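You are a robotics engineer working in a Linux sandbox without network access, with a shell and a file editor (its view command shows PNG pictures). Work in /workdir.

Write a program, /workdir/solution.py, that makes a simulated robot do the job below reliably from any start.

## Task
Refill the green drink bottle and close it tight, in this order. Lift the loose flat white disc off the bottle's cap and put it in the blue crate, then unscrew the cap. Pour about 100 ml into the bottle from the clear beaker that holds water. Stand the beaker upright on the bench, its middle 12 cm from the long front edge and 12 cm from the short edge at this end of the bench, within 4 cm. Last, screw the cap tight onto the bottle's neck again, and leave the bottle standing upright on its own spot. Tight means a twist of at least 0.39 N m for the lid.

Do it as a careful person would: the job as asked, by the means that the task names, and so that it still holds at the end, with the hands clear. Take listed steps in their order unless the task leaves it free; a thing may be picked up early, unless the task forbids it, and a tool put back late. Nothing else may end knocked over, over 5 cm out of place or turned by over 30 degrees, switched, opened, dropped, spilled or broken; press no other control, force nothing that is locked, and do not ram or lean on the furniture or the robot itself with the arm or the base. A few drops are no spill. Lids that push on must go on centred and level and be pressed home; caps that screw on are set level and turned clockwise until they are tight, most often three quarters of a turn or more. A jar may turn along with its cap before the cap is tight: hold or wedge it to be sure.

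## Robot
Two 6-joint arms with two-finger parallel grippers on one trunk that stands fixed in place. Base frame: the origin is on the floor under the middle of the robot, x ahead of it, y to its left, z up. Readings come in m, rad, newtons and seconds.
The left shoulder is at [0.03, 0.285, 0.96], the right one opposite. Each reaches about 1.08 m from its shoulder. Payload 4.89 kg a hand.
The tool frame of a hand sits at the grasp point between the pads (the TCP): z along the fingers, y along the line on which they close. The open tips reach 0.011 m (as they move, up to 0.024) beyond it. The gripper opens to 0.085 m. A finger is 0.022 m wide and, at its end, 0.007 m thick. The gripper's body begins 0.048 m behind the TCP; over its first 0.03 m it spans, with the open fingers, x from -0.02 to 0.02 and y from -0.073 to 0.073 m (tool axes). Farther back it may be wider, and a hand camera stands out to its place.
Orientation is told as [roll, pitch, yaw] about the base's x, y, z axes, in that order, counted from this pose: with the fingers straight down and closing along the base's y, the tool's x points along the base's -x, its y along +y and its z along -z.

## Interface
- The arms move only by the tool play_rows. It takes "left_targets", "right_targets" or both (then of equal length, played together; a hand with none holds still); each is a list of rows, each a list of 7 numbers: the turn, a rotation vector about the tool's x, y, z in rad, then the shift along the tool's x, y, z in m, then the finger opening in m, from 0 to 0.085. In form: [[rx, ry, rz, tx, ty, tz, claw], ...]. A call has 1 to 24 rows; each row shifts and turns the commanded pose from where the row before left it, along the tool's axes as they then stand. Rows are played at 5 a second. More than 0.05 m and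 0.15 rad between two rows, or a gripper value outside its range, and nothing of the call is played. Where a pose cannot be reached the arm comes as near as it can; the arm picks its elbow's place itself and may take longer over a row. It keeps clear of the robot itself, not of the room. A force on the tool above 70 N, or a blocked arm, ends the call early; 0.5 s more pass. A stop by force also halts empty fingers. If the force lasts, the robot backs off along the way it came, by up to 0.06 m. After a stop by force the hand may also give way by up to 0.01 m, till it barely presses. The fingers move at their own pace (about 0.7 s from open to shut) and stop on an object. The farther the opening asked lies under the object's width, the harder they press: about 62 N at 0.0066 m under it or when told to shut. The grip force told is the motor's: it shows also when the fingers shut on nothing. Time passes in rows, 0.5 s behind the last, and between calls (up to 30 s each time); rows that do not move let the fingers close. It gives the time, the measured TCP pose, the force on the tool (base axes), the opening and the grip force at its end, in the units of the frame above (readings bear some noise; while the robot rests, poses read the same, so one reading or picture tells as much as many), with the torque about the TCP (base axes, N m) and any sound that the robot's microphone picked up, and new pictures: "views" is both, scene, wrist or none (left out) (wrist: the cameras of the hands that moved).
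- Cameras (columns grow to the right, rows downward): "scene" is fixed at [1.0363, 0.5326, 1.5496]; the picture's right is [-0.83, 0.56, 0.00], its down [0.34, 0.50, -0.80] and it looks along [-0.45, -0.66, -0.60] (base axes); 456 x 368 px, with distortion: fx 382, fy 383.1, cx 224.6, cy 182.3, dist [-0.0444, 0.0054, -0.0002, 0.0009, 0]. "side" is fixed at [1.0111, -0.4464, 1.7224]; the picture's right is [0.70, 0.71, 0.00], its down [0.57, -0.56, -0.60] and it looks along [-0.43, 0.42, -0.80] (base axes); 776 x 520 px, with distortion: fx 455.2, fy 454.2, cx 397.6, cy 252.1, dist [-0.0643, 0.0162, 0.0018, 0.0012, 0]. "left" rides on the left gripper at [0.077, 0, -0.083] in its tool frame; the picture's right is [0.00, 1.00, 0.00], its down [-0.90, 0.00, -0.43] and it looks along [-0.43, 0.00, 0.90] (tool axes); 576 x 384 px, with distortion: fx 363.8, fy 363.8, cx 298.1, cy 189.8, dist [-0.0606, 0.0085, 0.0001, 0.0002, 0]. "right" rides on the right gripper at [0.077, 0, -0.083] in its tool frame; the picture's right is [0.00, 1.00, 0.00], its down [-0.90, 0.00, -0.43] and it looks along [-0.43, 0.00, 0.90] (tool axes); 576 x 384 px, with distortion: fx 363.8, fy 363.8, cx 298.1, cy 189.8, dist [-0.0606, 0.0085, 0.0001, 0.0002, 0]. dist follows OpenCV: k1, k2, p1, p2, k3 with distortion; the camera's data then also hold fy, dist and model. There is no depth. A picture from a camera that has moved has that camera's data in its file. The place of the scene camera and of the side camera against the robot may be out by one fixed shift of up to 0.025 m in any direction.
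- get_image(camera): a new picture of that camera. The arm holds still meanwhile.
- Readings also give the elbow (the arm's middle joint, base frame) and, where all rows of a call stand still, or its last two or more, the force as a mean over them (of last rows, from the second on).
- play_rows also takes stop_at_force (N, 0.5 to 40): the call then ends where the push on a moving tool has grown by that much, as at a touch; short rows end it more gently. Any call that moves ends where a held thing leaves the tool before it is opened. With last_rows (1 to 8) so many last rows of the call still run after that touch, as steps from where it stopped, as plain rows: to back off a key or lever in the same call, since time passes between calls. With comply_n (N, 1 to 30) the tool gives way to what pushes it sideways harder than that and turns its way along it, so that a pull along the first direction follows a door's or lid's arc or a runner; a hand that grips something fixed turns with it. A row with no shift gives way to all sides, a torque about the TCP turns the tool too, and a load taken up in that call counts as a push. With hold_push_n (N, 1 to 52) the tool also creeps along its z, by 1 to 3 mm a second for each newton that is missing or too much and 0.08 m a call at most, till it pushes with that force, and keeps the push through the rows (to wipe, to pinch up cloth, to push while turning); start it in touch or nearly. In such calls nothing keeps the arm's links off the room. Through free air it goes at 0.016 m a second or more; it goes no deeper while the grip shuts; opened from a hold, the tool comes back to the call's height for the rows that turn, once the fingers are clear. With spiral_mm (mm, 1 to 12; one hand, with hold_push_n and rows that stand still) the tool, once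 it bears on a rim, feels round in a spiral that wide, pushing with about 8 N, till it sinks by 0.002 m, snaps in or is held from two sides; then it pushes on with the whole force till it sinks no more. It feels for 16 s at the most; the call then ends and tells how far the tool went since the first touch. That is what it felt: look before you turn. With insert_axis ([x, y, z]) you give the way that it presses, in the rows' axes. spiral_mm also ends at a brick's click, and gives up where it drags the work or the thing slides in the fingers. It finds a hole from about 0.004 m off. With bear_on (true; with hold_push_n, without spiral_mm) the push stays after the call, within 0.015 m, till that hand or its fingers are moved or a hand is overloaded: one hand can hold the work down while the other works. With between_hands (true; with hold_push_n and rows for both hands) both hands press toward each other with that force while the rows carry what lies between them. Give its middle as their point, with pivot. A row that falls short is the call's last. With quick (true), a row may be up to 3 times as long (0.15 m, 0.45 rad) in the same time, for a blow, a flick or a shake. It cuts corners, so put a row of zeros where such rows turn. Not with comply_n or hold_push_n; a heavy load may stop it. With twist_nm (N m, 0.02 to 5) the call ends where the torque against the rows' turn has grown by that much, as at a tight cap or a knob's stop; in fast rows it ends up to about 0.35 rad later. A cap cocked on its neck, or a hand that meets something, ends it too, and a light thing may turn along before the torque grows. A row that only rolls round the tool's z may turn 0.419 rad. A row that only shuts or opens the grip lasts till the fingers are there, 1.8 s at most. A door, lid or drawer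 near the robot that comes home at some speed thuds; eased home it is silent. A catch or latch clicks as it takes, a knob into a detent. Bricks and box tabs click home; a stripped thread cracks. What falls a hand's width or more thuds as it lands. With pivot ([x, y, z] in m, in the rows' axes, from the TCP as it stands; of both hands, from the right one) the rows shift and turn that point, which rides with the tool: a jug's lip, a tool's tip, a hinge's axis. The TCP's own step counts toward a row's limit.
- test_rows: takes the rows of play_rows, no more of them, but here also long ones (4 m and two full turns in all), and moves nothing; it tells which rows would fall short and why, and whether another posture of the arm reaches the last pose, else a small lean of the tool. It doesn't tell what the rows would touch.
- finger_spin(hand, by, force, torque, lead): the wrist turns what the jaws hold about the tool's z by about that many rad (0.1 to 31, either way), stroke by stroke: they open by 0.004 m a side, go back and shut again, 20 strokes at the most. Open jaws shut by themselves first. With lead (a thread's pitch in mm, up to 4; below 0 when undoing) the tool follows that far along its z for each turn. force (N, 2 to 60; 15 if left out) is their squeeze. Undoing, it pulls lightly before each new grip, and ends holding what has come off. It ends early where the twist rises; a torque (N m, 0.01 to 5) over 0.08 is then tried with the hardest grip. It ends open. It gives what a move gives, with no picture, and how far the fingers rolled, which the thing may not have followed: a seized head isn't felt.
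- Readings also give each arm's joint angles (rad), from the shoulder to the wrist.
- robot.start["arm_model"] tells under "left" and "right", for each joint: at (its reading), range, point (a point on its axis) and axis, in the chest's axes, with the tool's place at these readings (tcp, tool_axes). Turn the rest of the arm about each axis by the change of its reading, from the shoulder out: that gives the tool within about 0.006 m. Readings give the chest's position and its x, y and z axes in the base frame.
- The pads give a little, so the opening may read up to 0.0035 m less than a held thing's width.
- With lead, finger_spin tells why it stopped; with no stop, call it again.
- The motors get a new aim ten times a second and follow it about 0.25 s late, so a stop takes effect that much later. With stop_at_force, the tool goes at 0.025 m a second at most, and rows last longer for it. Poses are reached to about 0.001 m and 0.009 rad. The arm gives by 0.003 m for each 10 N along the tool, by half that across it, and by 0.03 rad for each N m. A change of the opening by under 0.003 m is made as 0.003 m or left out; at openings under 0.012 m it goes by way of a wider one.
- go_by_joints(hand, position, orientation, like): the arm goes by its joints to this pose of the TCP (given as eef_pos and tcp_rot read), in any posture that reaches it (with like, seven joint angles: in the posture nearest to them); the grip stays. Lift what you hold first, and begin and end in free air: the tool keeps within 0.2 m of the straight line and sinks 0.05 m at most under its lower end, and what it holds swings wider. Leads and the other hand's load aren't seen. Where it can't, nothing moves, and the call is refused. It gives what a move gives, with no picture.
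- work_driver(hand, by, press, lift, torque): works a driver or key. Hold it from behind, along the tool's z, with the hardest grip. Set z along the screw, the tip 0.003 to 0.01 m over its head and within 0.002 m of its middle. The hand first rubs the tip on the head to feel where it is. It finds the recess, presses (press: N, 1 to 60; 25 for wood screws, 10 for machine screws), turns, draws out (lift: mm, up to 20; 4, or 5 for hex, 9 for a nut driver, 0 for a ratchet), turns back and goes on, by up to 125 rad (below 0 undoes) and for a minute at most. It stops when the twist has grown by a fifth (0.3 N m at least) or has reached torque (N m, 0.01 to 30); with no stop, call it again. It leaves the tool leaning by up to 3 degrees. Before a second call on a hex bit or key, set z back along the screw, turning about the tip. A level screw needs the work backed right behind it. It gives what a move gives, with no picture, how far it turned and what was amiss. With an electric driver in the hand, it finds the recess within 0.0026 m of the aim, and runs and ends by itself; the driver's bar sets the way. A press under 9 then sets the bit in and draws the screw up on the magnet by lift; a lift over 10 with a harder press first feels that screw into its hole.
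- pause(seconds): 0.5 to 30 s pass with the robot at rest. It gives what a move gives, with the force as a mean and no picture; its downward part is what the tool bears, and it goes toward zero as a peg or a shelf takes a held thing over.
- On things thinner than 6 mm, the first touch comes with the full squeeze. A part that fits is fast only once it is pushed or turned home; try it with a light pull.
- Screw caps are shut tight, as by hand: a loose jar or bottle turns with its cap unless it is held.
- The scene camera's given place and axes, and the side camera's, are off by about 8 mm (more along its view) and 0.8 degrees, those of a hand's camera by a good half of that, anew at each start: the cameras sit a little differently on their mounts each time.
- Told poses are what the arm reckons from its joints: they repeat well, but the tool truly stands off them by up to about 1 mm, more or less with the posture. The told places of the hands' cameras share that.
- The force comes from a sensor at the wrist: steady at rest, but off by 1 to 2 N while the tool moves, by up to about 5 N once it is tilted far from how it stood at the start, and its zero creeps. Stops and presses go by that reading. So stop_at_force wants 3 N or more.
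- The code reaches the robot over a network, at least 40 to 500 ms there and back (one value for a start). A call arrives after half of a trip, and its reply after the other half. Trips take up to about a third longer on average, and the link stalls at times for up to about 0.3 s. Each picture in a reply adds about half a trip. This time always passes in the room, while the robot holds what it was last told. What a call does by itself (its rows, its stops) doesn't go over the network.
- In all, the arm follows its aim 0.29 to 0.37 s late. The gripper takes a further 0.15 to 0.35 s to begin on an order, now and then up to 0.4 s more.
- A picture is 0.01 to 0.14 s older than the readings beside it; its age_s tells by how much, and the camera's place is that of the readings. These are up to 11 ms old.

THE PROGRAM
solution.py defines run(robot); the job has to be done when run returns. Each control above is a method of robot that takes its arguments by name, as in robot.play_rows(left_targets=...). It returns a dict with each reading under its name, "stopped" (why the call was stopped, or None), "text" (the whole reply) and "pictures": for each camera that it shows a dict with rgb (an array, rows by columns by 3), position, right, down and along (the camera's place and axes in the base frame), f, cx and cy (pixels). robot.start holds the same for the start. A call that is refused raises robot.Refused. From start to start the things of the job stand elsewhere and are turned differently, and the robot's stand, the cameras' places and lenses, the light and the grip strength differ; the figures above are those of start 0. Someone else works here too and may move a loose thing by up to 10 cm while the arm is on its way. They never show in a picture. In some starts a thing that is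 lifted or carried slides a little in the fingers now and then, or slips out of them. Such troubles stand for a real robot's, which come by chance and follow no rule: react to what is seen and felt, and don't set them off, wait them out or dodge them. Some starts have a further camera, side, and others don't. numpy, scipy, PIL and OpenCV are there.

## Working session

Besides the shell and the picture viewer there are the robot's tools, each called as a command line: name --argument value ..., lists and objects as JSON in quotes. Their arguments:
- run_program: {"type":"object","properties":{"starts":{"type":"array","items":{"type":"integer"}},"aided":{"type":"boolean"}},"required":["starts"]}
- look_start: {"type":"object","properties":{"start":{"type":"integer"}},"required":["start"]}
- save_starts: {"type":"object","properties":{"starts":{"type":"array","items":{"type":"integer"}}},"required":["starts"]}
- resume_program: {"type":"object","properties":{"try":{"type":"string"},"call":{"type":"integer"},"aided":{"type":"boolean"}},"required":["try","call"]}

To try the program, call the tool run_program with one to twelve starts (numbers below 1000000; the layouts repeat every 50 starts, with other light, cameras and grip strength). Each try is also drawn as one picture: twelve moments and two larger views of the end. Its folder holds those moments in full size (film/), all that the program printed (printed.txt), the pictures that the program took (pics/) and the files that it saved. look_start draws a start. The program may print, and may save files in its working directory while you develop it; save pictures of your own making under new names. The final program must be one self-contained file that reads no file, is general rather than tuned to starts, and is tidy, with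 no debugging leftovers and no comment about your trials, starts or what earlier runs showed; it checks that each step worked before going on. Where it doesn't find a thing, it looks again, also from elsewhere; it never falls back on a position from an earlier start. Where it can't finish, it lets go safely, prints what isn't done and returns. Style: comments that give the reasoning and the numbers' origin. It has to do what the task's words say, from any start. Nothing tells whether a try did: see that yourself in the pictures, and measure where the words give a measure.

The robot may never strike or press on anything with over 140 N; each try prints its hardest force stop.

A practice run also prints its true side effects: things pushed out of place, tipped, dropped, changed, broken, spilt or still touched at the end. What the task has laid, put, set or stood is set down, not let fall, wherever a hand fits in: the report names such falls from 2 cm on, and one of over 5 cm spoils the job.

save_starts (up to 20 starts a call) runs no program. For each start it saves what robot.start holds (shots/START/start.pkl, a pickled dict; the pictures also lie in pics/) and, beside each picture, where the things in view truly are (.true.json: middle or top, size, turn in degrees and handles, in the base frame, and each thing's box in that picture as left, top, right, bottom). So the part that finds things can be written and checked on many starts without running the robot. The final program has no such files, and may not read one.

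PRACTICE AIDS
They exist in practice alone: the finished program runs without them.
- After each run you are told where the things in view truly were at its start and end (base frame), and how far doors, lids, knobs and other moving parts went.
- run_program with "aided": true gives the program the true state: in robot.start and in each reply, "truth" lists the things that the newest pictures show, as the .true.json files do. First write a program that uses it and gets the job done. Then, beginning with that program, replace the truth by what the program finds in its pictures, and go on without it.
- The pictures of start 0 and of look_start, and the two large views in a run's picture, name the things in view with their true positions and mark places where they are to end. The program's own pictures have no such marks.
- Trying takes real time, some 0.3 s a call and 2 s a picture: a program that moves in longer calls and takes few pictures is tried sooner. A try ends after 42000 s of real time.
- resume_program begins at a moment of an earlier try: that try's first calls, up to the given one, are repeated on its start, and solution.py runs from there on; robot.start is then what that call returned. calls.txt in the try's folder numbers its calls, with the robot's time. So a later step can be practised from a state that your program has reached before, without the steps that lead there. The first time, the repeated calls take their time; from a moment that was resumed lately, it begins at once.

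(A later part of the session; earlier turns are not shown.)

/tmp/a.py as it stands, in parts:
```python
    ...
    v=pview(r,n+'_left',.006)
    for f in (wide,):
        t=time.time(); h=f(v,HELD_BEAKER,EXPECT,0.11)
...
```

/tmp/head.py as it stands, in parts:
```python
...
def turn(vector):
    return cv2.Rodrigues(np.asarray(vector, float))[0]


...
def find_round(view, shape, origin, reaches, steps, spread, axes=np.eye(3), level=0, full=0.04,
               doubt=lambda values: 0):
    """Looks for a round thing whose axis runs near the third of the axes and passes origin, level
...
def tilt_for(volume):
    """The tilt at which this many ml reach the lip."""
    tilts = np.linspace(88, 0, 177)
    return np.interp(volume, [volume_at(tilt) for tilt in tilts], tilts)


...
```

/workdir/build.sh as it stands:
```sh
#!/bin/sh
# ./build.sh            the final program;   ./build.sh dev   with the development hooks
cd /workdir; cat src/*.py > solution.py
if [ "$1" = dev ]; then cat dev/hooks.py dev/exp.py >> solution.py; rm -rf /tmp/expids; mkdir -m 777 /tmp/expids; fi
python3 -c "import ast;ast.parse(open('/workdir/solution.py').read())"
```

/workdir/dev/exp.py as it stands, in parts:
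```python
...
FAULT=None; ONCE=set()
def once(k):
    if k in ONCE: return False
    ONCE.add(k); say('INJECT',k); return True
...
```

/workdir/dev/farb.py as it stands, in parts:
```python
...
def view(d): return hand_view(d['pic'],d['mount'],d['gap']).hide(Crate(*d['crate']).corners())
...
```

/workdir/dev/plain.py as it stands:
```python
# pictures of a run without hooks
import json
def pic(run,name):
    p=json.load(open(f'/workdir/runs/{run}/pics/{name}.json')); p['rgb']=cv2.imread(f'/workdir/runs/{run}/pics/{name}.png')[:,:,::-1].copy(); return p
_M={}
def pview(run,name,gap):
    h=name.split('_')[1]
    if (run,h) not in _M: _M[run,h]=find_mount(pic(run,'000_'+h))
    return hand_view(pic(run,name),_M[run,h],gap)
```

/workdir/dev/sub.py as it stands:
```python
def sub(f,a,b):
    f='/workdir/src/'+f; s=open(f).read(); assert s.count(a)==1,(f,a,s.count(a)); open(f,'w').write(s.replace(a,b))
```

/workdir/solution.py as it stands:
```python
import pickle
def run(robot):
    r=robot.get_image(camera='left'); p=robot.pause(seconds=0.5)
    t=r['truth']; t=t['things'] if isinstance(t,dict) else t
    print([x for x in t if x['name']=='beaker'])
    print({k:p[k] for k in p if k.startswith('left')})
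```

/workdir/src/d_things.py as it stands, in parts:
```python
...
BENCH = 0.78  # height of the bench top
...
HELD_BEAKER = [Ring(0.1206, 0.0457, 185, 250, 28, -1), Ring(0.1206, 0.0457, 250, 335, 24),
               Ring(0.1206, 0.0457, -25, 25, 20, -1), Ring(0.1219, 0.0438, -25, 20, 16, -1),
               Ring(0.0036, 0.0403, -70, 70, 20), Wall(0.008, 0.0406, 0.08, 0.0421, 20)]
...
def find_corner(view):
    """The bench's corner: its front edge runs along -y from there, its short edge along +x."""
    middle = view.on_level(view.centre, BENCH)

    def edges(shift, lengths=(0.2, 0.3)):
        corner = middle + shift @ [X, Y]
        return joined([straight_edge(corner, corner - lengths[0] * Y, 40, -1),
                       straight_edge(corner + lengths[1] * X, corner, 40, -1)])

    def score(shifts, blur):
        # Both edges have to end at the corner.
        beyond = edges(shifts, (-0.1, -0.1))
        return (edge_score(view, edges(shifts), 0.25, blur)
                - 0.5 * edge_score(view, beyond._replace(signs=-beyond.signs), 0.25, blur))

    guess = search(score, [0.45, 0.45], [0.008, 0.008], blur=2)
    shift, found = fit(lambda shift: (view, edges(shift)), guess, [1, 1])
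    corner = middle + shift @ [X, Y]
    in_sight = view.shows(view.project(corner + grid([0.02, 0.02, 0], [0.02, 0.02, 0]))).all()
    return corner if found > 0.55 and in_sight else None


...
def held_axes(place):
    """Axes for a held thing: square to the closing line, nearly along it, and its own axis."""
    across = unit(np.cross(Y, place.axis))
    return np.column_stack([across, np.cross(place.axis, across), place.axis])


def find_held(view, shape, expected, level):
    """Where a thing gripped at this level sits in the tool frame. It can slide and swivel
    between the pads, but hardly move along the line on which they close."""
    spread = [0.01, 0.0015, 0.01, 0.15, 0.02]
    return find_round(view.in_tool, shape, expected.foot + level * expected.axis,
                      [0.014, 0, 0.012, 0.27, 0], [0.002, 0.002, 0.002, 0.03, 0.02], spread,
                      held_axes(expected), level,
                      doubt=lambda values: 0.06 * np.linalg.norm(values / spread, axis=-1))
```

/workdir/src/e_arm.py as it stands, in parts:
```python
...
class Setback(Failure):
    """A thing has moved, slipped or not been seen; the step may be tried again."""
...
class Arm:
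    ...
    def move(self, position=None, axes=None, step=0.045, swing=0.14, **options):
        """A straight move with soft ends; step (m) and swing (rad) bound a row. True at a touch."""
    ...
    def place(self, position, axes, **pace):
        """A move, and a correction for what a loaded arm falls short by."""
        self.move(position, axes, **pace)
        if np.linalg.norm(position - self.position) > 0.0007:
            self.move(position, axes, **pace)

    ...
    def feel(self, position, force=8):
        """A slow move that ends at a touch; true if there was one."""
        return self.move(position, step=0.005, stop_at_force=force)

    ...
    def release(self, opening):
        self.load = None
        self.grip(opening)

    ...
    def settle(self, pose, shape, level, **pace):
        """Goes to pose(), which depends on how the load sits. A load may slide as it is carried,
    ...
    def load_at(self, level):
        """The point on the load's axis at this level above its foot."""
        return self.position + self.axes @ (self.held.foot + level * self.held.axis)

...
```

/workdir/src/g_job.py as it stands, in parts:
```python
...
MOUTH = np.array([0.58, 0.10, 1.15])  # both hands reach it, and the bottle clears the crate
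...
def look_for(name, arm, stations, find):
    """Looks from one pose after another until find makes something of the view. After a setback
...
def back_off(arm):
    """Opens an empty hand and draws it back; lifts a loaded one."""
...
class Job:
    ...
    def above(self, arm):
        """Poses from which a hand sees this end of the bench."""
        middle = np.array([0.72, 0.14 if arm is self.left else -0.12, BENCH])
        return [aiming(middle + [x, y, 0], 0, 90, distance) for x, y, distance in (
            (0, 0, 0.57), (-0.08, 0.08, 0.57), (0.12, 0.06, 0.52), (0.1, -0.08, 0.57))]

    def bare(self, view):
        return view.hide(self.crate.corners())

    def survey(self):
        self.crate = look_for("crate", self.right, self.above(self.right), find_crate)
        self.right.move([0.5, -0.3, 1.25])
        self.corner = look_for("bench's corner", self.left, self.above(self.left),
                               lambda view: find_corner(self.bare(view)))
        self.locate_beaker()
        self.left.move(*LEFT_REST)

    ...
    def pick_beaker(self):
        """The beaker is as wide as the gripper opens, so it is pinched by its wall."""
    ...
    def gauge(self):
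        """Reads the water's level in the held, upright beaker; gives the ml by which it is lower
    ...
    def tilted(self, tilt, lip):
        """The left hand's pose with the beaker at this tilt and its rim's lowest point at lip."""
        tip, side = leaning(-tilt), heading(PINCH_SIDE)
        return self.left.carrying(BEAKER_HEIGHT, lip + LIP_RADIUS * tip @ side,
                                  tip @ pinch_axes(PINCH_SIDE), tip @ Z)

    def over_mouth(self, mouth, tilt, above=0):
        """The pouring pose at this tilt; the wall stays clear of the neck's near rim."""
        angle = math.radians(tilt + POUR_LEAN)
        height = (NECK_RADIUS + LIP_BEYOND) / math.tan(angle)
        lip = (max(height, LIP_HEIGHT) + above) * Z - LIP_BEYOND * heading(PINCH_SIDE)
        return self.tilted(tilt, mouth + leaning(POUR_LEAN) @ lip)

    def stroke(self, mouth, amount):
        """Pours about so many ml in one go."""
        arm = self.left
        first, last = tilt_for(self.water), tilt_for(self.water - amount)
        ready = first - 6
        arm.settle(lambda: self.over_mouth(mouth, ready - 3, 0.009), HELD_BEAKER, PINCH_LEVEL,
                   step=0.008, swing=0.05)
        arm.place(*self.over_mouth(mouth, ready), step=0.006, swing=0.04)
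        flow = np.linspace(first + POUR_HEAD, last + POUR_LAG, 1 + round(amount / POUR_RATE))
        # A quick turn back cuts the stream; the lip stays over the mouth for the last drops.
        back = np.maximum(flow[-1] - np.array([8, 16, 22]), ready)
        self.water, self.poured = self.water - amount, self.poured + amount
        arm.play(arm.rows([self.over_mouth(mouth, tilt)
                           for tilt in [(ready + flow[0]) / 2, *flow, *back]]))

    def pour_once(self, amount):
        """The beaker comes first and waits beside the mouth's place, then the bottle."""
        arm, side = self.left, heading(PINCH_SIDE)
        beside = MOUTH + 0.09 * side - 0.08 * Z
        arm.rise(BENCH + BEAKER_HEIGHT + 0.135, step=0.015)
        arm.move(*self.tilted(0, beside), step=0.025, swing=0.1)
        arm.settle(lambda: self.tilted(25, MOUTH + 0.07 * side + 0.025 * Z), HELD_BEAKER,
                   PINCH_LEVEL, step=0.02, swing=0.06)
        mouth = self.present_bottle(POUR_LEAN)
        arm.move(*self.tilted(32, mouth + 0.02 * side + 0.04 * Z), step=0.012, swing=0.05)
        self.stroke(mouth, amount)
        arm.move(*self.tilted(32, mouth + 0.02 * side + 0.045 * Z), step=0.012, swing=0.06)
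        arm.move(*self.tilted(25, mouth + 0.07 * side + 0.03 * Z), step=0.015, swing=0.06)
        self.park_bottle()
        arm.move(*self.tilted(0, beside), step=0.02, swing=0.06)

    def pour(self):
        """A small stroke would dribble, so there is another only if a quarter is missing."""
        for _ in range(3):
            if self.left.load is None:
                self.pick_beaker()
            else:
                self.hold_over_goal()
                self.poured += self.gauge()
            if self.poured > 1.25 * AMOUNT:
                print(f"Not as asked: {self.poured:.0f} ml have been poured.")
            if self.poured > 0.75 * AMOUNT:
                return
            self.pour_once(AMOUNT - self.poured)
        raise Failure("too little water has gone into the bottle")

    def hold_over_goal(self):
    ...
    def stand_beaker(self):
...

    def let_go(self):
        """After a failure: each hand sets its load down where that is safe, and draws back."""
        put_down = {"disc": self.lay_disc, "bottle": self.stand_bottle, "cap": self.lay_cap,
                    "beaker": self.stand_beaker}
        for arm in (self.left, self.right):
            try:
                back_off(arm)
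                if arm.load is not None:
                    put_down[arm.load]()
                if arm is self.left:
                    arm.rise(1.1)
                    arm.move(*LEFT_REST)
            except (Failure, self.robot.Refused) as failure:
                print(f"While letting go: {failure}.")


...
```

```bash
cd /workdir; cat > /tmp/e.py <<'E'
import sys; sys.path.insert(0,'dev')
from sub import sub
D='d_things.py'; G='g_job.py'
sub(D,'''    return corner if found > 0.55 and in_sight else None
''','''    return corner if found > 0.75 and in_sight else None  # one edge alone makes a half
''')
sub(D,'''    spread = [0.01, 0.0015, 0.01, 0.15, 0.02]
    return find_round(view.in_tool, shape, expected.foot + level * expected.axis,
                      [0.014, 0, 0.012, 0.27, 0], [0.002, 0.002, 0.002, 0.03, 0.02], spread,
                      held_axes(expected), level,
                      doubt=lambda values: 0.06 * np.linalg.norm(values / spread, axis=-1))
''','''    spread = [0.01, 0.0015, 0.01, 0.15, 0.02]

    def find(sag=0, tip=0):
        return find_round(view.in_tool, shape, expected.foot + (level - sag) * expected.axis,
                          [0.014, 0, 0.012, 0.27, 0], [0.002, 0.002, 0.002, 0.03, 0.02], spread,
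                          turn(math.radians(tip) * X) @ held_axes(expected), level,
                          doubt=lambda values: 0.06 * np.linalg.norm(values / spread, axis=-1))

    places = [find()]
    if shape is HELD_BEAKER and places[0].found < 0.6:
        # Once only its flared lip is left between the pads, it tips by a degree for each 2 mm.
        places += [find(0.002 * tip, tip) for tip in range(3, 22, 3)]
    return max(places, key=lambda place: place.found)
''')
sub(G,'''        self.corner = look_for("bench's corner", self.left, self.above(self.left),
                               lambda view: find_corner(self.bare(view)))
''','''        middle, by_corner, *others = self.above(self.left)
        self.corner = look_for("bench's corner", self.left, [by_corner, middle, *others],
                               lambda view: find_corner(self.bare(view)))
''')
sub(G,'''    def stroke(self, mouth, amount):
        """Pours about so many ml in one go."""
        arm = self.left
        first, last = tilt_for(self.water), tilt_for(self.water - amount)
        ready = first - 6
        arm.settle(lambda: self.over_mouth(mouth, ready - 3, 0.009), HELD_BEAKER, PINCH_LEVEL,
                   step=0.008, swing=0.05)
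''','''    def hangs_low(self):
        """The beaker's foot is 12 cm from the TCP; 1 cm farther, the pads are about to lose it."""
        return self.left.held.foot[2] > 0.131

    def ready_beaker(self, pose, **pace):
        self.left.settle(pose, HELD_BEAKER, PINCH_LEVEL, **pace)
        if self.hangs_low():
            raise Setback("the beaker has slid in the fingers")

    def stroke(self, mouth, amount):
        """Pours about so many ml in one go."""
        arm = self.left
        first, last = tilt_for(self.water), tilt_for(self.water - amount)
        ready = first - 6
        self.ready_beaker(lambda: self.over_mouth(mouth, ready - 3, 0.009), step=0.008, swing=0.05)
''')
sub(G,'''        arm.settle(lambda: self.tilted(25, MOUTH + 0.07 * side + 0.025 * Z), HELD_BEAKER,
                   PINCH_LEVEL, step=0.02, swing=0.06)
''','''        self.ready_beaker(lambda: self.tilted(25, MOUTH + 0.07 * side + 0.025 * Z),
                          step=0.02, swing=0.06)
''')
sub(G,'''                self.poured += self.gauge()
''','''                self.poured += self.gauge() if self.poured else 0
''')
sub(G,'''                return
            self.pour_once(AMOUNT - self.poured)
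''','''                return
            if self.hangs_low():
                self.stand_beaker()
                self.pick_beaker()
            self.pour_once(AMOUNT - self.poured)
''')
sub(G,'''    def let_go(self):
        """After a failure: each hand sets its load down where that is safe, and draws back."""
        put_down = {"disc": self.lay_disc, "bottle": self.stand_bottle, "cap": self.lay_cap,
                    "beaker": self.stand_beaker}
        for arm in (self.left, self.right):
            try:
                back_off(arm)
                if arm.load is not None:
                    put_down[arm.load]()
''','''    def put_down(self, arm):
        """Sets the load down at its place; by feel alone if that fails just above the place."""
        ways = {"disc": self.lay_disc, "bottle": self.stand_bottle, "cap": self.lay_cap,
                "beaker": self.stand_beaker}
        try:
            ways[arm.load]()
        except Failure:
            is_low = arm.load is not None and arm.load_at(0)[2] < BENCH + 0.12
            if not (is_low and arm.feel(arm.position - 0.14 * Z, 4)):
                raise
            arm.release(arm.gap + 0.006)
            back_off(arm)

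    def let_go(self):
        """After a failure: each hand sets its load down where that is safe, and draws back."""
        for arm in (self.left, self.right):
            try:
                back_off(arm)
                if arm.load is not None:
                    self.put_down(arm)
''')
E
python3 /tmp/e.py; awk 'length>100{print FILENAME": "FNR}' src/*.py
sed -i 's/for f in (wide,)/for f in (find_held,)/' /tmp/a.py; python3 /tmp/a.py
```

```text
Place(foot=array([0.  , 0.03, 0.12]), axis=array([-0.  ,  0.1 , -0.99]), found=0) [[-1.    0.   -0.  ]
 [ 0.    0.99  0.1 ]
 [ 0.    0.1  -0.99]]
125 find_held 0.86 [-1.21  0.08  1.28] [-0.09 -0.2 ] 0.6 [749.82 194.33 841.17] 0.16722363149251437
133 find_held 0.71 [ -0.76  -1.13 -29.39] [ 1.18 14.16] 5.2 [ 684.08  -24.2  1118.07] 39.34465326531401
135 find_held 0.71 [ -0.77  -1.12 -29.11] [ 1.13 13.98] 5.1 [ 684.27  -24.27 1128.38] 39.149521808506684
138 find_held 0.77 [ -0.51  -1.19 -29.41] [ 1.36 14.  ] 5.4 [ 679.78  -27.01 1120.04] 40.30596200682817
146 find_held 0.69 [ -0.35  -1.09 -29.37] [ 1.27 13.56] 5.1 [ 679.    -28.18 1117.3 ] 40.14415616807375
161 find_held 0.66 [ -0.33  -0.99 -29.24] [ 1.24 13.24] 5.2 [ 677.19  -28.5  1147.49] 40.041555761674395
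170 find_held 0.74 [ -0.54  -1.1  -28.41] [ 1.07 12.76] 4.7 [672.99 132.8  856.05] 16.738562687209
176 find_held 0.75 [ -0.55  -1.17 -28.57] [ 1.09 13.  ] 4.5 [675.26 131.18 854.41] 16.767066370765306
185 find_held 0.78 [ -0.5   -1.22 -28.78] [ 1.07 13.16] 4.7 [674.63 131.14 862.64] 16.875816837619194
198 find_held 0.74 [ -0.54  -1.24 -28.93] [ 1.06 13.38] 4.8 [674.95 131.24 861.89] 16.936116760313922
```

```bash
cd /workdir; cat >> dev/exp.py <<'E'
EXP=[dict(FAULT=None),dict(FAULT=None),dict(FAULT='shallow'),dict(FAULT='blind')]
_grip=Arm.grip
def grip(s,opening):
    if FAULT=='shallow' and opening==0.012 and once('shallow'): s.move(s.position+0.019*Z)
    _grip(s,opening)
Arm.grip=grip
_fh=find_held
def find_held(view,shape,expected,level):
    if FAULT=='blind' and shape is HELD_BEAKER and not once('first look'): return expected._replace(found=0.1)
    return _fh(view,shape,expected,level)
E
./build.sh dev
```

```text
(no output)
```

run_program --starts '[521,533,20,37]' --aided true

```text
start 521: the program ran to its end; ended at 353 s after 203 calls; force stops 0; side effects: none; picture: runs/062_start521/film.png
truly, at the start (base frame, m): plastic lid middle [0.96, -0.114, 1.014], turned -90.0 degrees; sample crate middle [0.74, -0.092, 0.83], turned 8.0 degrees; drink bottle middle [0.96, -0.114, 0.892], turned -35.0 degrees; beaker middle [0.749, 0.194, 0.841], turned -159.0 degrees; lab bench middle [1.027, -1.615, 0.39], turned -90.0 degrees
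truly, at the end (base frame, m): plastic lid middle [0.782, -0.148, 0.789], turned -109.0 degrees; sample crate middle [0.74, -0.092, 0.83], turned 8.0 degrees; drink bottle middle [0.962, -0.114, 0.892], turned -40.0 degrees; beaker middle [0.669, 0.145, 0.841], turned -165.0 degrees; lab bench middle [1.027, -1.615, 0.39], turned -90.0 degrees; lid middle [0.962, -0.114, 1.0], turned -8.0 degrees; sample bag middle [0.714, -0.02, 0.845], turned 98.0 degrees; sample bag middle [0.771, -0.012, 0.836], turned 98.0 degrees; sample bag middle [0.736, -0.011, 0.837], turned 98.0 degrees; sample bag middle [0.747, -0.003, 0.842], turned 98.0 degrees; sample bag middle [0.677, -0.019, 0.848], turned 98.0 degrees; sample bag middle [0.664, -0.027, 0.845], turned 98.0 degrees; sample bag middle [0.699, -0.01, 0.841], turned 98.0 degrees; silica gel packet middle [0.904, -0.412, 0.783], turned -84.0 degrees; test order form middle [0.824, -0.46, 0.78], its own corners [[0.794, -0.564, 0.78], [0.912, -0.523, 0.78], [0.854, -0.356, 0.78], [0.736, -0.397, 0.78]], 100% lying open; lid middle [1.102, -0.297, 0.86], turned -90.0 degrees
   0.0 EXP 0 {'FAULT': None}
 204.2 STROKE of 100 water 166 onset 67.2
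 222.4 POURED 98

start 533: the program ran to its end; ended at 403 s after 200 calls; force stops 0; side effects: none; picture: runs/062_start533/film.png
truly, at the start (base frame, m): plastic lid middle [0.86, -0.065, 1.014], turned -90.0 degrees; sample crate middle [0.637, -0.172, 0.83], turned -97.0 degrees; drink bottle middle [0.86, -0.065, 0.892], turned -35.0 degrees; beaker middle [0.588, 0.036, 0.841], turned 176.0 degrees; lab bench middle [0.927, -1.565, 0.39], turned -90.0 degrees
truly, at the end (base frame, m): plastic lid middle [0.584, -0.138, 0.789], turned -32.0 degrees; sample crate middle [0.637, -0.172, 0.83], turned -97.0 degrees; drink bottle middle [0.861, -0.064, 0.892], turned -38.0 degrees; beaker middle [0.569, 0.197, 0.841], turned 175.0 degrees; lab bench middle [0.927, -1.565, 0.39], turned -90.0 degrees; lid middle [0.861, -0.064, 1.0], turned -9.0 degrees; sample bag middle [0.713, -0.167, 0.843], turned -7.0 degrees; sample bag middle [0.724, -0.129, 0.848], turned -7.0 degrees; sample bag middle [0.727, -0.153, 0.841], turned -7.0 degrees; sample bag middle [0.72, -0.209, 0.838], turned -7.0 degrees; sample bag middle [0.719, -0.115, 0.845], turned -7.0 degrees; sample bag middle [0.716, -0.196, 0.834], turned -7.0 degrees; sample bag middle [0.705, -0.232, 0.833], turned -7.0 degrees; silica gel packet middle [0.804, -0.362, 0.783], turned -84.0 degrees; test order form middle [0.724, -0.41, 0.78], its own corners [[0.693, -0.514, 0.78], [0.812, -0.473, 0.78], [0.754, -0.307, 0.78], [0.636, -0.347, 0.78]], 100% lying open; lid middle [1.002, -0.247, 0.86], turned -90.0 degrees
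   0.0 EXP 1 {'FAULT': None}
 239.8 STROKE of 100 water 145 onset 69.2
 261.5 POURED 103

start 20: the program ran to its end; ended at 249 s after 166 calls; force stops 0; side effects: none; picture: runs/062_start20/film.png
truly, at the start (base frame, m): plastic lid middle [0.96, -0.015, 1.014], turned -90.0 degrees; sample crate middle [0.677, -0.118, 0.83], turned -99.0 degrees; drink bottle middle [0.96, -0.015, 0.892], turned -35.0 degrees; beaker middle [0.742, 0.312, 0.841], turned 73.0 degrees; lab bench middle [1.027, -1.515, 0.39], turned -90.0 degrees
truly, at the end (base frame, m): plastic lid middle [0.622, -0.078, 0.789], turned -35.0 degrees; sample crate middle [0.677, -0.118, 0.83], turned -99.0 degrees; drink bottle middle [0.96, -0.015, 0.892], turned -39.0 degrees; beaker middle [0.667, 0.246, 0.841], turned 75.0 degrees; lab bench middle [1.027, -1.515, 0.39], turned -90.0 degrees; sample bag middle [0.754, -0.114, 0.845], turned -9.0 degrees; sample bag middle [0.765, -0.079, 0.848], turned -9.0 degrees; sample bag middle [0.76, -0.151, 0.842], turned -9.0 degrees; sample bag middle [0.768, -0.102, 0.841], turned -9.0 degrees; sample bag middle [0.756, -0.138, 0.837], turned -9.0 degrees; sample bag middle [0.762, -0.064, 0.845], turned -9.0 degrees; sample bag middle [0.744, -0.171, 0.836], turned -9.0 degrees; silica gel packet middle [0.904, -0.312, 0.783], turned -84.0 degrees; test order form middle [0.824, -0.36, 0.78], its own corners [[0.793, -0.464, 0.78], [0.912, -0.423, 0.78], [0.854, -0.257, 0.78], [0.736, -0.297, 0.78]], 100% lying open; lid middle [1.102, -0.197, 0.86], turned -90.0 degrees; monitor middle [1.184, -0.276, 1.035], turned -90.0 degrees
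   0.0 EXP 3 {'FAULT': 'blind'}
 175.5 INJECT first look
 193.4 Stopped: the beaker isn't seen in the fingers.
 193.4 Not done: pour the water; stand the beaker at its goal; screw the cap tight; stand the bottle on its spot.

start 37: the program ran to its end; ended at 387 s after 229 calls; force stops 0; side effects: none; picture: runs/062_start37/film.png
truly, at the start (base frame, m): plastic lid middle [0.96, -0.065, 1.014], turned -90.0 degrees; sample crate middle [0.739, -0.134, 0.83], turned -14.0 degrees; drink bottle middle [0.96, -0.065, 0.892], turned -35.0 degrees; beaker middle [0.75, 0.2, 0.841], turned -146.0 degrees; lab bench middle [1.027, -1.565, 0.39], turned -90.0 degrees
truly, at the end (base frame, m): plastic lid middle [0.753, -0.197, 0.789], turned -128.0 degrees; sample crate middle [0.739, -0.134, 0.83], turned -14.0 degrees; drink bottle middle [0.96, -0.065, 0.892], turned -37.0 degrees; beaker middle [0.669, 0.196, 0.841], turned -147.0 degrees; lab bench middle [1.027, -1.565, 0.39], turned -90.0 degrees; lid middle [0.96, -0.065, 1.0], turned -10.0 degrees; sample bag middle [0.797, -0.071, 0.836], turned 76.0 degrees; sample bag middle [0.741, -0.057, 0.845], turned 76.0 degrees; sample bag middle [0.778, -0.054, 0.842], turned 76.0 degrees; sample bag middle [0.765, -0.057, 0.837], turned 76.0 degrees; sample bag middle [0.707, -0.043, 0.848], turned 76.0 degrees; sample bag middle [0.731, -0.043, 0.841], turned 76.0 degrees; sample bag middle [0.692, -0.046, 0.845], turned 76.0 degrees; silica gel packet middle [0.904, -0.362, 0.783], turned -84.0 degrees; test order form middle [0.824, -0.41, 0.78], its own corners [[0.793, -0.514, 0.78], [0.912, -0.473, 0.78], [0.854, -0.307, 0.78], [0.736, -0.347, 0.78]], 100% lying open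; lid middle [1.102, -0.247, 0.86], turned -90.0 degrees
   0.0 EXP 2 {'FAULT': 'shallow'}
 172.6 INJECT shallow
 247.1 STROKE of 100 water 190 onset 64.9
 266.0 POURED 99
```

```bash
cd /workdir; grep -E "beaker|corner|INJ|Trying|STROKE" runs/062_start37/log.txt | cut -c1-170; echo; grep -E "held.*beaker|corner|INJ|Trying" runs/062_start521/log.txt | cut -c1-170; grep corner runs/062_*/log.txt;  python3 dev/check.py 060
```

```text
   6.6    corner [557.3 316.6 780. ]
   9.2    find survey/locate_beaker GLASS [938.8 120.1 780. ] 0.95
   9.2    find survey/locate_beaker BEAKER [ 0.3 -0.5 -0. ] 0.85
 162.4    find pour/pick_beaker/locate_beaker GLASS [939.4 120.1 780. ] 0.96
 162.4    find pour/pick_beaker/locate_beaker BEAKER [ 0.8 -0.2 -0. ] 0.85
 166.1    find pour/pick_beaker BEAKER [ 0.1  0.1 -0.4] 0.7
 168.0    find pour/pick_beaker BEAKER [ 0.1 -0.5 -0.9] 0.74
 172.6 INJECT shallow
 176.7    held pour/pick_beaker/gauge beaker 0.84 moved [-0.9  2.  -0.4] [-0.1 -0.2 -0. ] err [ 0.3 -0.3 -0.3] tilt 0.2 0
 184.6    held pour/stand_beaker/hold_over_goal beaker 0.79 moved [-2.1 -0.7 12.1] [1.3 8.4 1.6] err [-1.7  5.3 -5.5] tilt 8.8 11
 190.1    held pour/stand_beaker/hold_over_goal beaker 0.81 moved [ 0.7 -0.9 -1.5] [-0.2  0.9  0.3] err [-1.2  4.1 -3.3] tilt 0.6 3
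 192.6    held pour/stand_beaker/hold_over_goal beaker 0.87 moved [-0.1  0.1  0.3] [ 0.  -0.1 -0. ] err [-1.1  4.2 -3.2] tilt 0.0 2
 197.2    pour/stand_beaker play_rows {'stop_at_force': 3} stopped in row 8 (left hand): the force on the tool changed  p [698.7 159.3 914.7] F [0.5, -0.9, -2.3] M 0.0 
 202.3    find pour/stand_beaker BEAKER [-0.1  0.1 -1.2] 0.77
 205.1    find pour/pick_beaker/locate_beaker GLASS [939.  120.2 780. ] 0.96
 205.1    find pour/pick_beaker/locate_beaker BEAKER [ 1.7  1.  -0. ] 0.68
 208.3    find pour/pick_beaker BEAKER [ 0.1  0.6 -0. ] 0.72
 210.3    find pour/pick_beaker BEAKER [ 0.3  0.2 -1.1] 0.71
 217.8    held pour/pick_beaker/gauge beaker 0.82 moved [-0.3  0.1 -0.6] [ 0.4 -0.4 -0. ] err [-0.5 -0.1 -0.5] tilt 0.6 0
 228.2    held pour/pour_once/ready_beaker beaker 0.88 moved [ 0.1  0.1 -0. ] [-0.1  0.3  0. ] err [-0.1 -0.4 -0.7] tilt 25.6 26
 241.7    held pour/pour_once/stroke/ready_beaker beaker 0.76 moved [ 0.1 -0.2 -0.3] [-0.1  0.1  0. ] err [ 0.5 -0.9  0.4] tilt 47.3 47
 247.1 STROKE of 100 water 190 onset 64.9
 266.0    held pour/hold_over_goal beaker 0.85 moved [-0.2  0.2  0.4] [ 0.2 -0.4 -0. ] err [-0.2 -0.1 -0.6] tilt 0.5 0
 266.0    held pour/gauge beaker 0.8 moved [-0.2 -0.3 -0. ] [-0.1 -0.2 -0. ] err [-0.  -0.2 -0.6] tilt 0.6 0
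 268.6    held stand_beaker/hold_over_goal beaker 0.79 moved [0. 0. 0.] [0. 0. 0.] err [-0.3 -0.2  0.1] tilt 0.2 1
 273.2    stand_beaker play_rows {'stop_at_force': 3} stopped in row 7 (left hand): the force on the tool changed  p [694.7 165.  895.4] F [0.1, -0.7, -1.5] M 0.01 
 278.1    find stand_beaker BEAKER [ 0.1  0.1 -0.9] 0.73

   6.2    corner [558.  266.3 780. ]
 175.8    held pour/pick_beaker/gauge beaker 0.87 moved [ 1.1  0.4 -0.8] [ 0.2 -0.  -0. ] err [ 0.  -0.4 -0.1] tilt 0.2 0
 186.2    held pour/pour_once/ready_beaker beaker 0.81 moved [-0.1  0.1 -0. ] [ 0.2 -0.1 -0. ] err [ 0.1  0.1 -0. ] tilt 24.9 25
 198.9    held pour/pour_once/stroke/ready_beaker beaker 0.78 moved [ 0.  -0.2 -0.2] [-0.1  0.1  0. ] err [-0.5 -0.3  0.2] tilt 49.4 49
 222.4    held pour/hold_over_goal beaker 0.85 moved [-0.7 -0.1 -0. ] [-0.2 -0.2 -0. ] err [-0.4 -0.   0.3] tilt 0.4 1
 222.4    held pour/gauge beaker 0.85 moved [ 0. -0. -0.] [-0. -0. -0.] err [-0.4 -0.1  0.4] tilt 0.4 1
 224.9    held stand_beaker/hold_over_goal beaker 0.87 moved [-0.   0.   0.1] [ 0. -0. -0.] err [ 0.1 -0.2 -0.2] tilt 0.2 0
runs/062_start20/log.txt:   7.0    corner [555.2 366.5 780. ]
runs/062_start37/log.txt:   6.6    corner [557.3 316.6 780. ]
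runs/062_start521/log.txt:   6.2    corner [558.  266.3 780. ]
runs/062_start533/log.txt:   7.2    corner [458. 317. 780.]
060_start520 beaker ml [343, 245, 245, 245] gone 98 | printed: 
060_start521 beaker ml [264, 271, 272, 270, 272, 272, 271, 271, 272, 272] gone -8 | printed: Stopped: the beaker isn't seen in the fingers. / Not done: pour the water; stand the beaker at its goal; screw the cap tight; stand the bottle on its spot. / While letting go: the beaker hasn't met the bench where it should.
060_start524 beaker ml [304, 198, 197, 197] gone 107 | printed: Trying again: the bottle had slid in the fingers.
060_start525 beaker ml [250, 149, 149, 146] gone 104 | printed: 
060_start527 beaker ml [298, 200, 198, 198] gone 100 | printed: 
060_start528 beaker ml [306, 206, 206, 206] gone 100 | printed: 
060_start529 beaker ml [254, 158, 158, 158] gone 96 | printed: 
060_start531 beaker ml [298, 192, 192, 193] gone 105 | printed: 
060_start532 beaker ml [269, 169, 168, 168] gone 101 | printed: 
060_start533 beaker ml [240, 144, 143, 142] gone 98 | printed: 
060_start537 beaker ml [305, 209, 206, 207, 207] gone 98 | printed: 
060_start538 beaker ml [327, 227, 227, 228] gone 99 | printed: 
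```

View /tmp/ends.png

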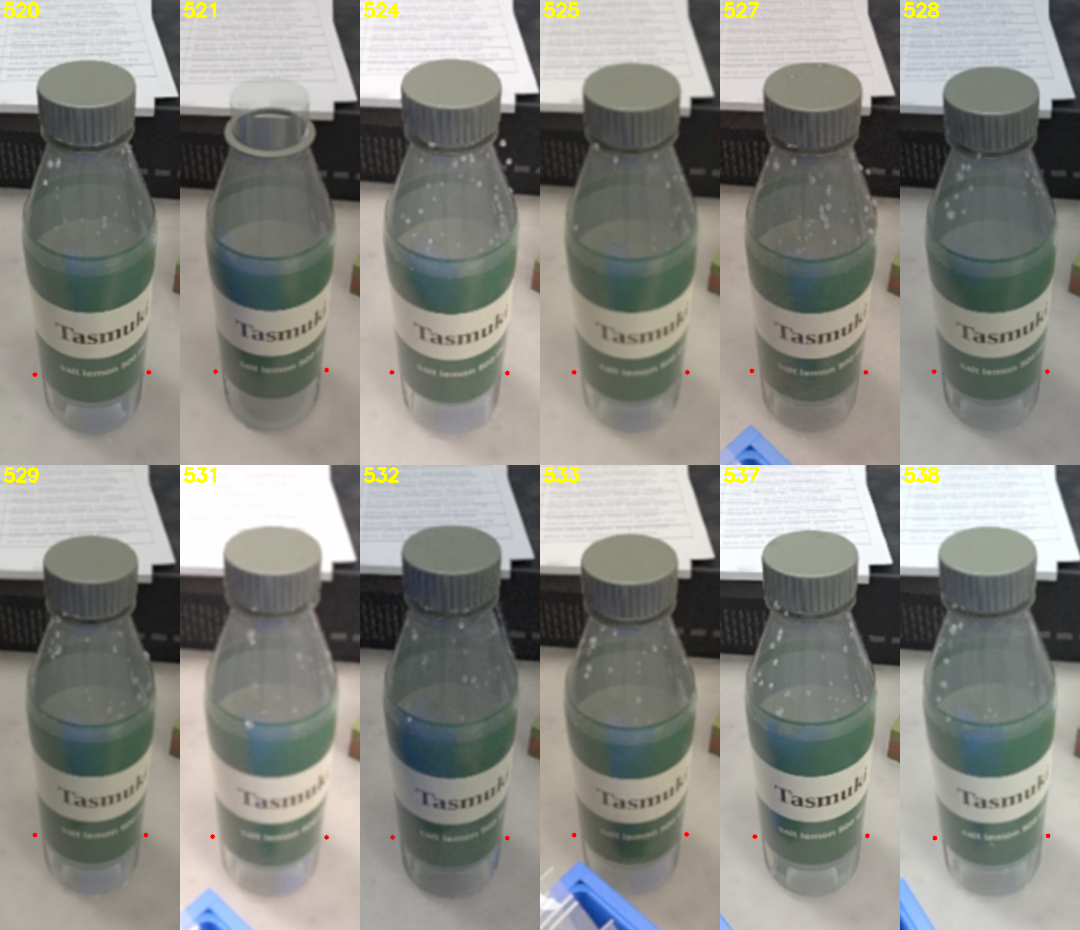

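```bash
cd /workdir; ./build.sh; cp solution.py dev/solution_063.py; grep -c "" solution.py; grep -n -i -E "truth|open\(|pickle|EXP|FAULT" solution.py
```

```text
1474
115:        cv2.fillConvexPoly(self.free, cv2.convexHull(self.project(corners).astype(np.int32)), 0)
138:# is exposed unless the thing itself hides it.
139:Edges = namedtuple("Edges", "points tangents signs exposed", defaults=(True,))
168:    shown = (view.shows(pixels) & edges.exposed)[..., 1:-1]
205:    best = np.argmax(is_peak * peak * np.exp(-0.5 * (steps[1:-1] / reach) ** 2), 1)
210:    weights = np.clip(peak / CLEAR_SLOPE, 0, 1) * is_peak * view.shows(pixels) * edges.exposed
230:    shown = view.shows(pixels) & edges.exposed & (sample(view.burnt_out, pixels) < 0.5)
238:Ring = namedtuple("Ring", "height radius start end count sign", defaults=(0, 360, 48, 0))
239:Wall = namedtuple("Wall", "low low_radius high high_radius count sign", defaults=(12, 0))
282:    return edges._replace(exposed=~np.any(hidden, 0))
286:Place = namedtuple("Place", "foot axis found", defaults=(Z, 0))
479:    seen = cv2.fillConvexPoly(np.zeros_like(is_blue), hull, 1)
483:        drawn = cv2.fillConvexPoly(np.zeros_like(seen),
529:def find_held(view, shape, expected, level):
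535:        return find_round(view.in_tool, shape, expected.foot + (level - sag) * expected.axis,
537:                          turn(math.radians(tip) * X) @ held_axes(expected), level,
1316:        than expected."""
1317:        arm, expected = self.left, self.water
1323:                return 0 if expected is None else expected - self.water
```

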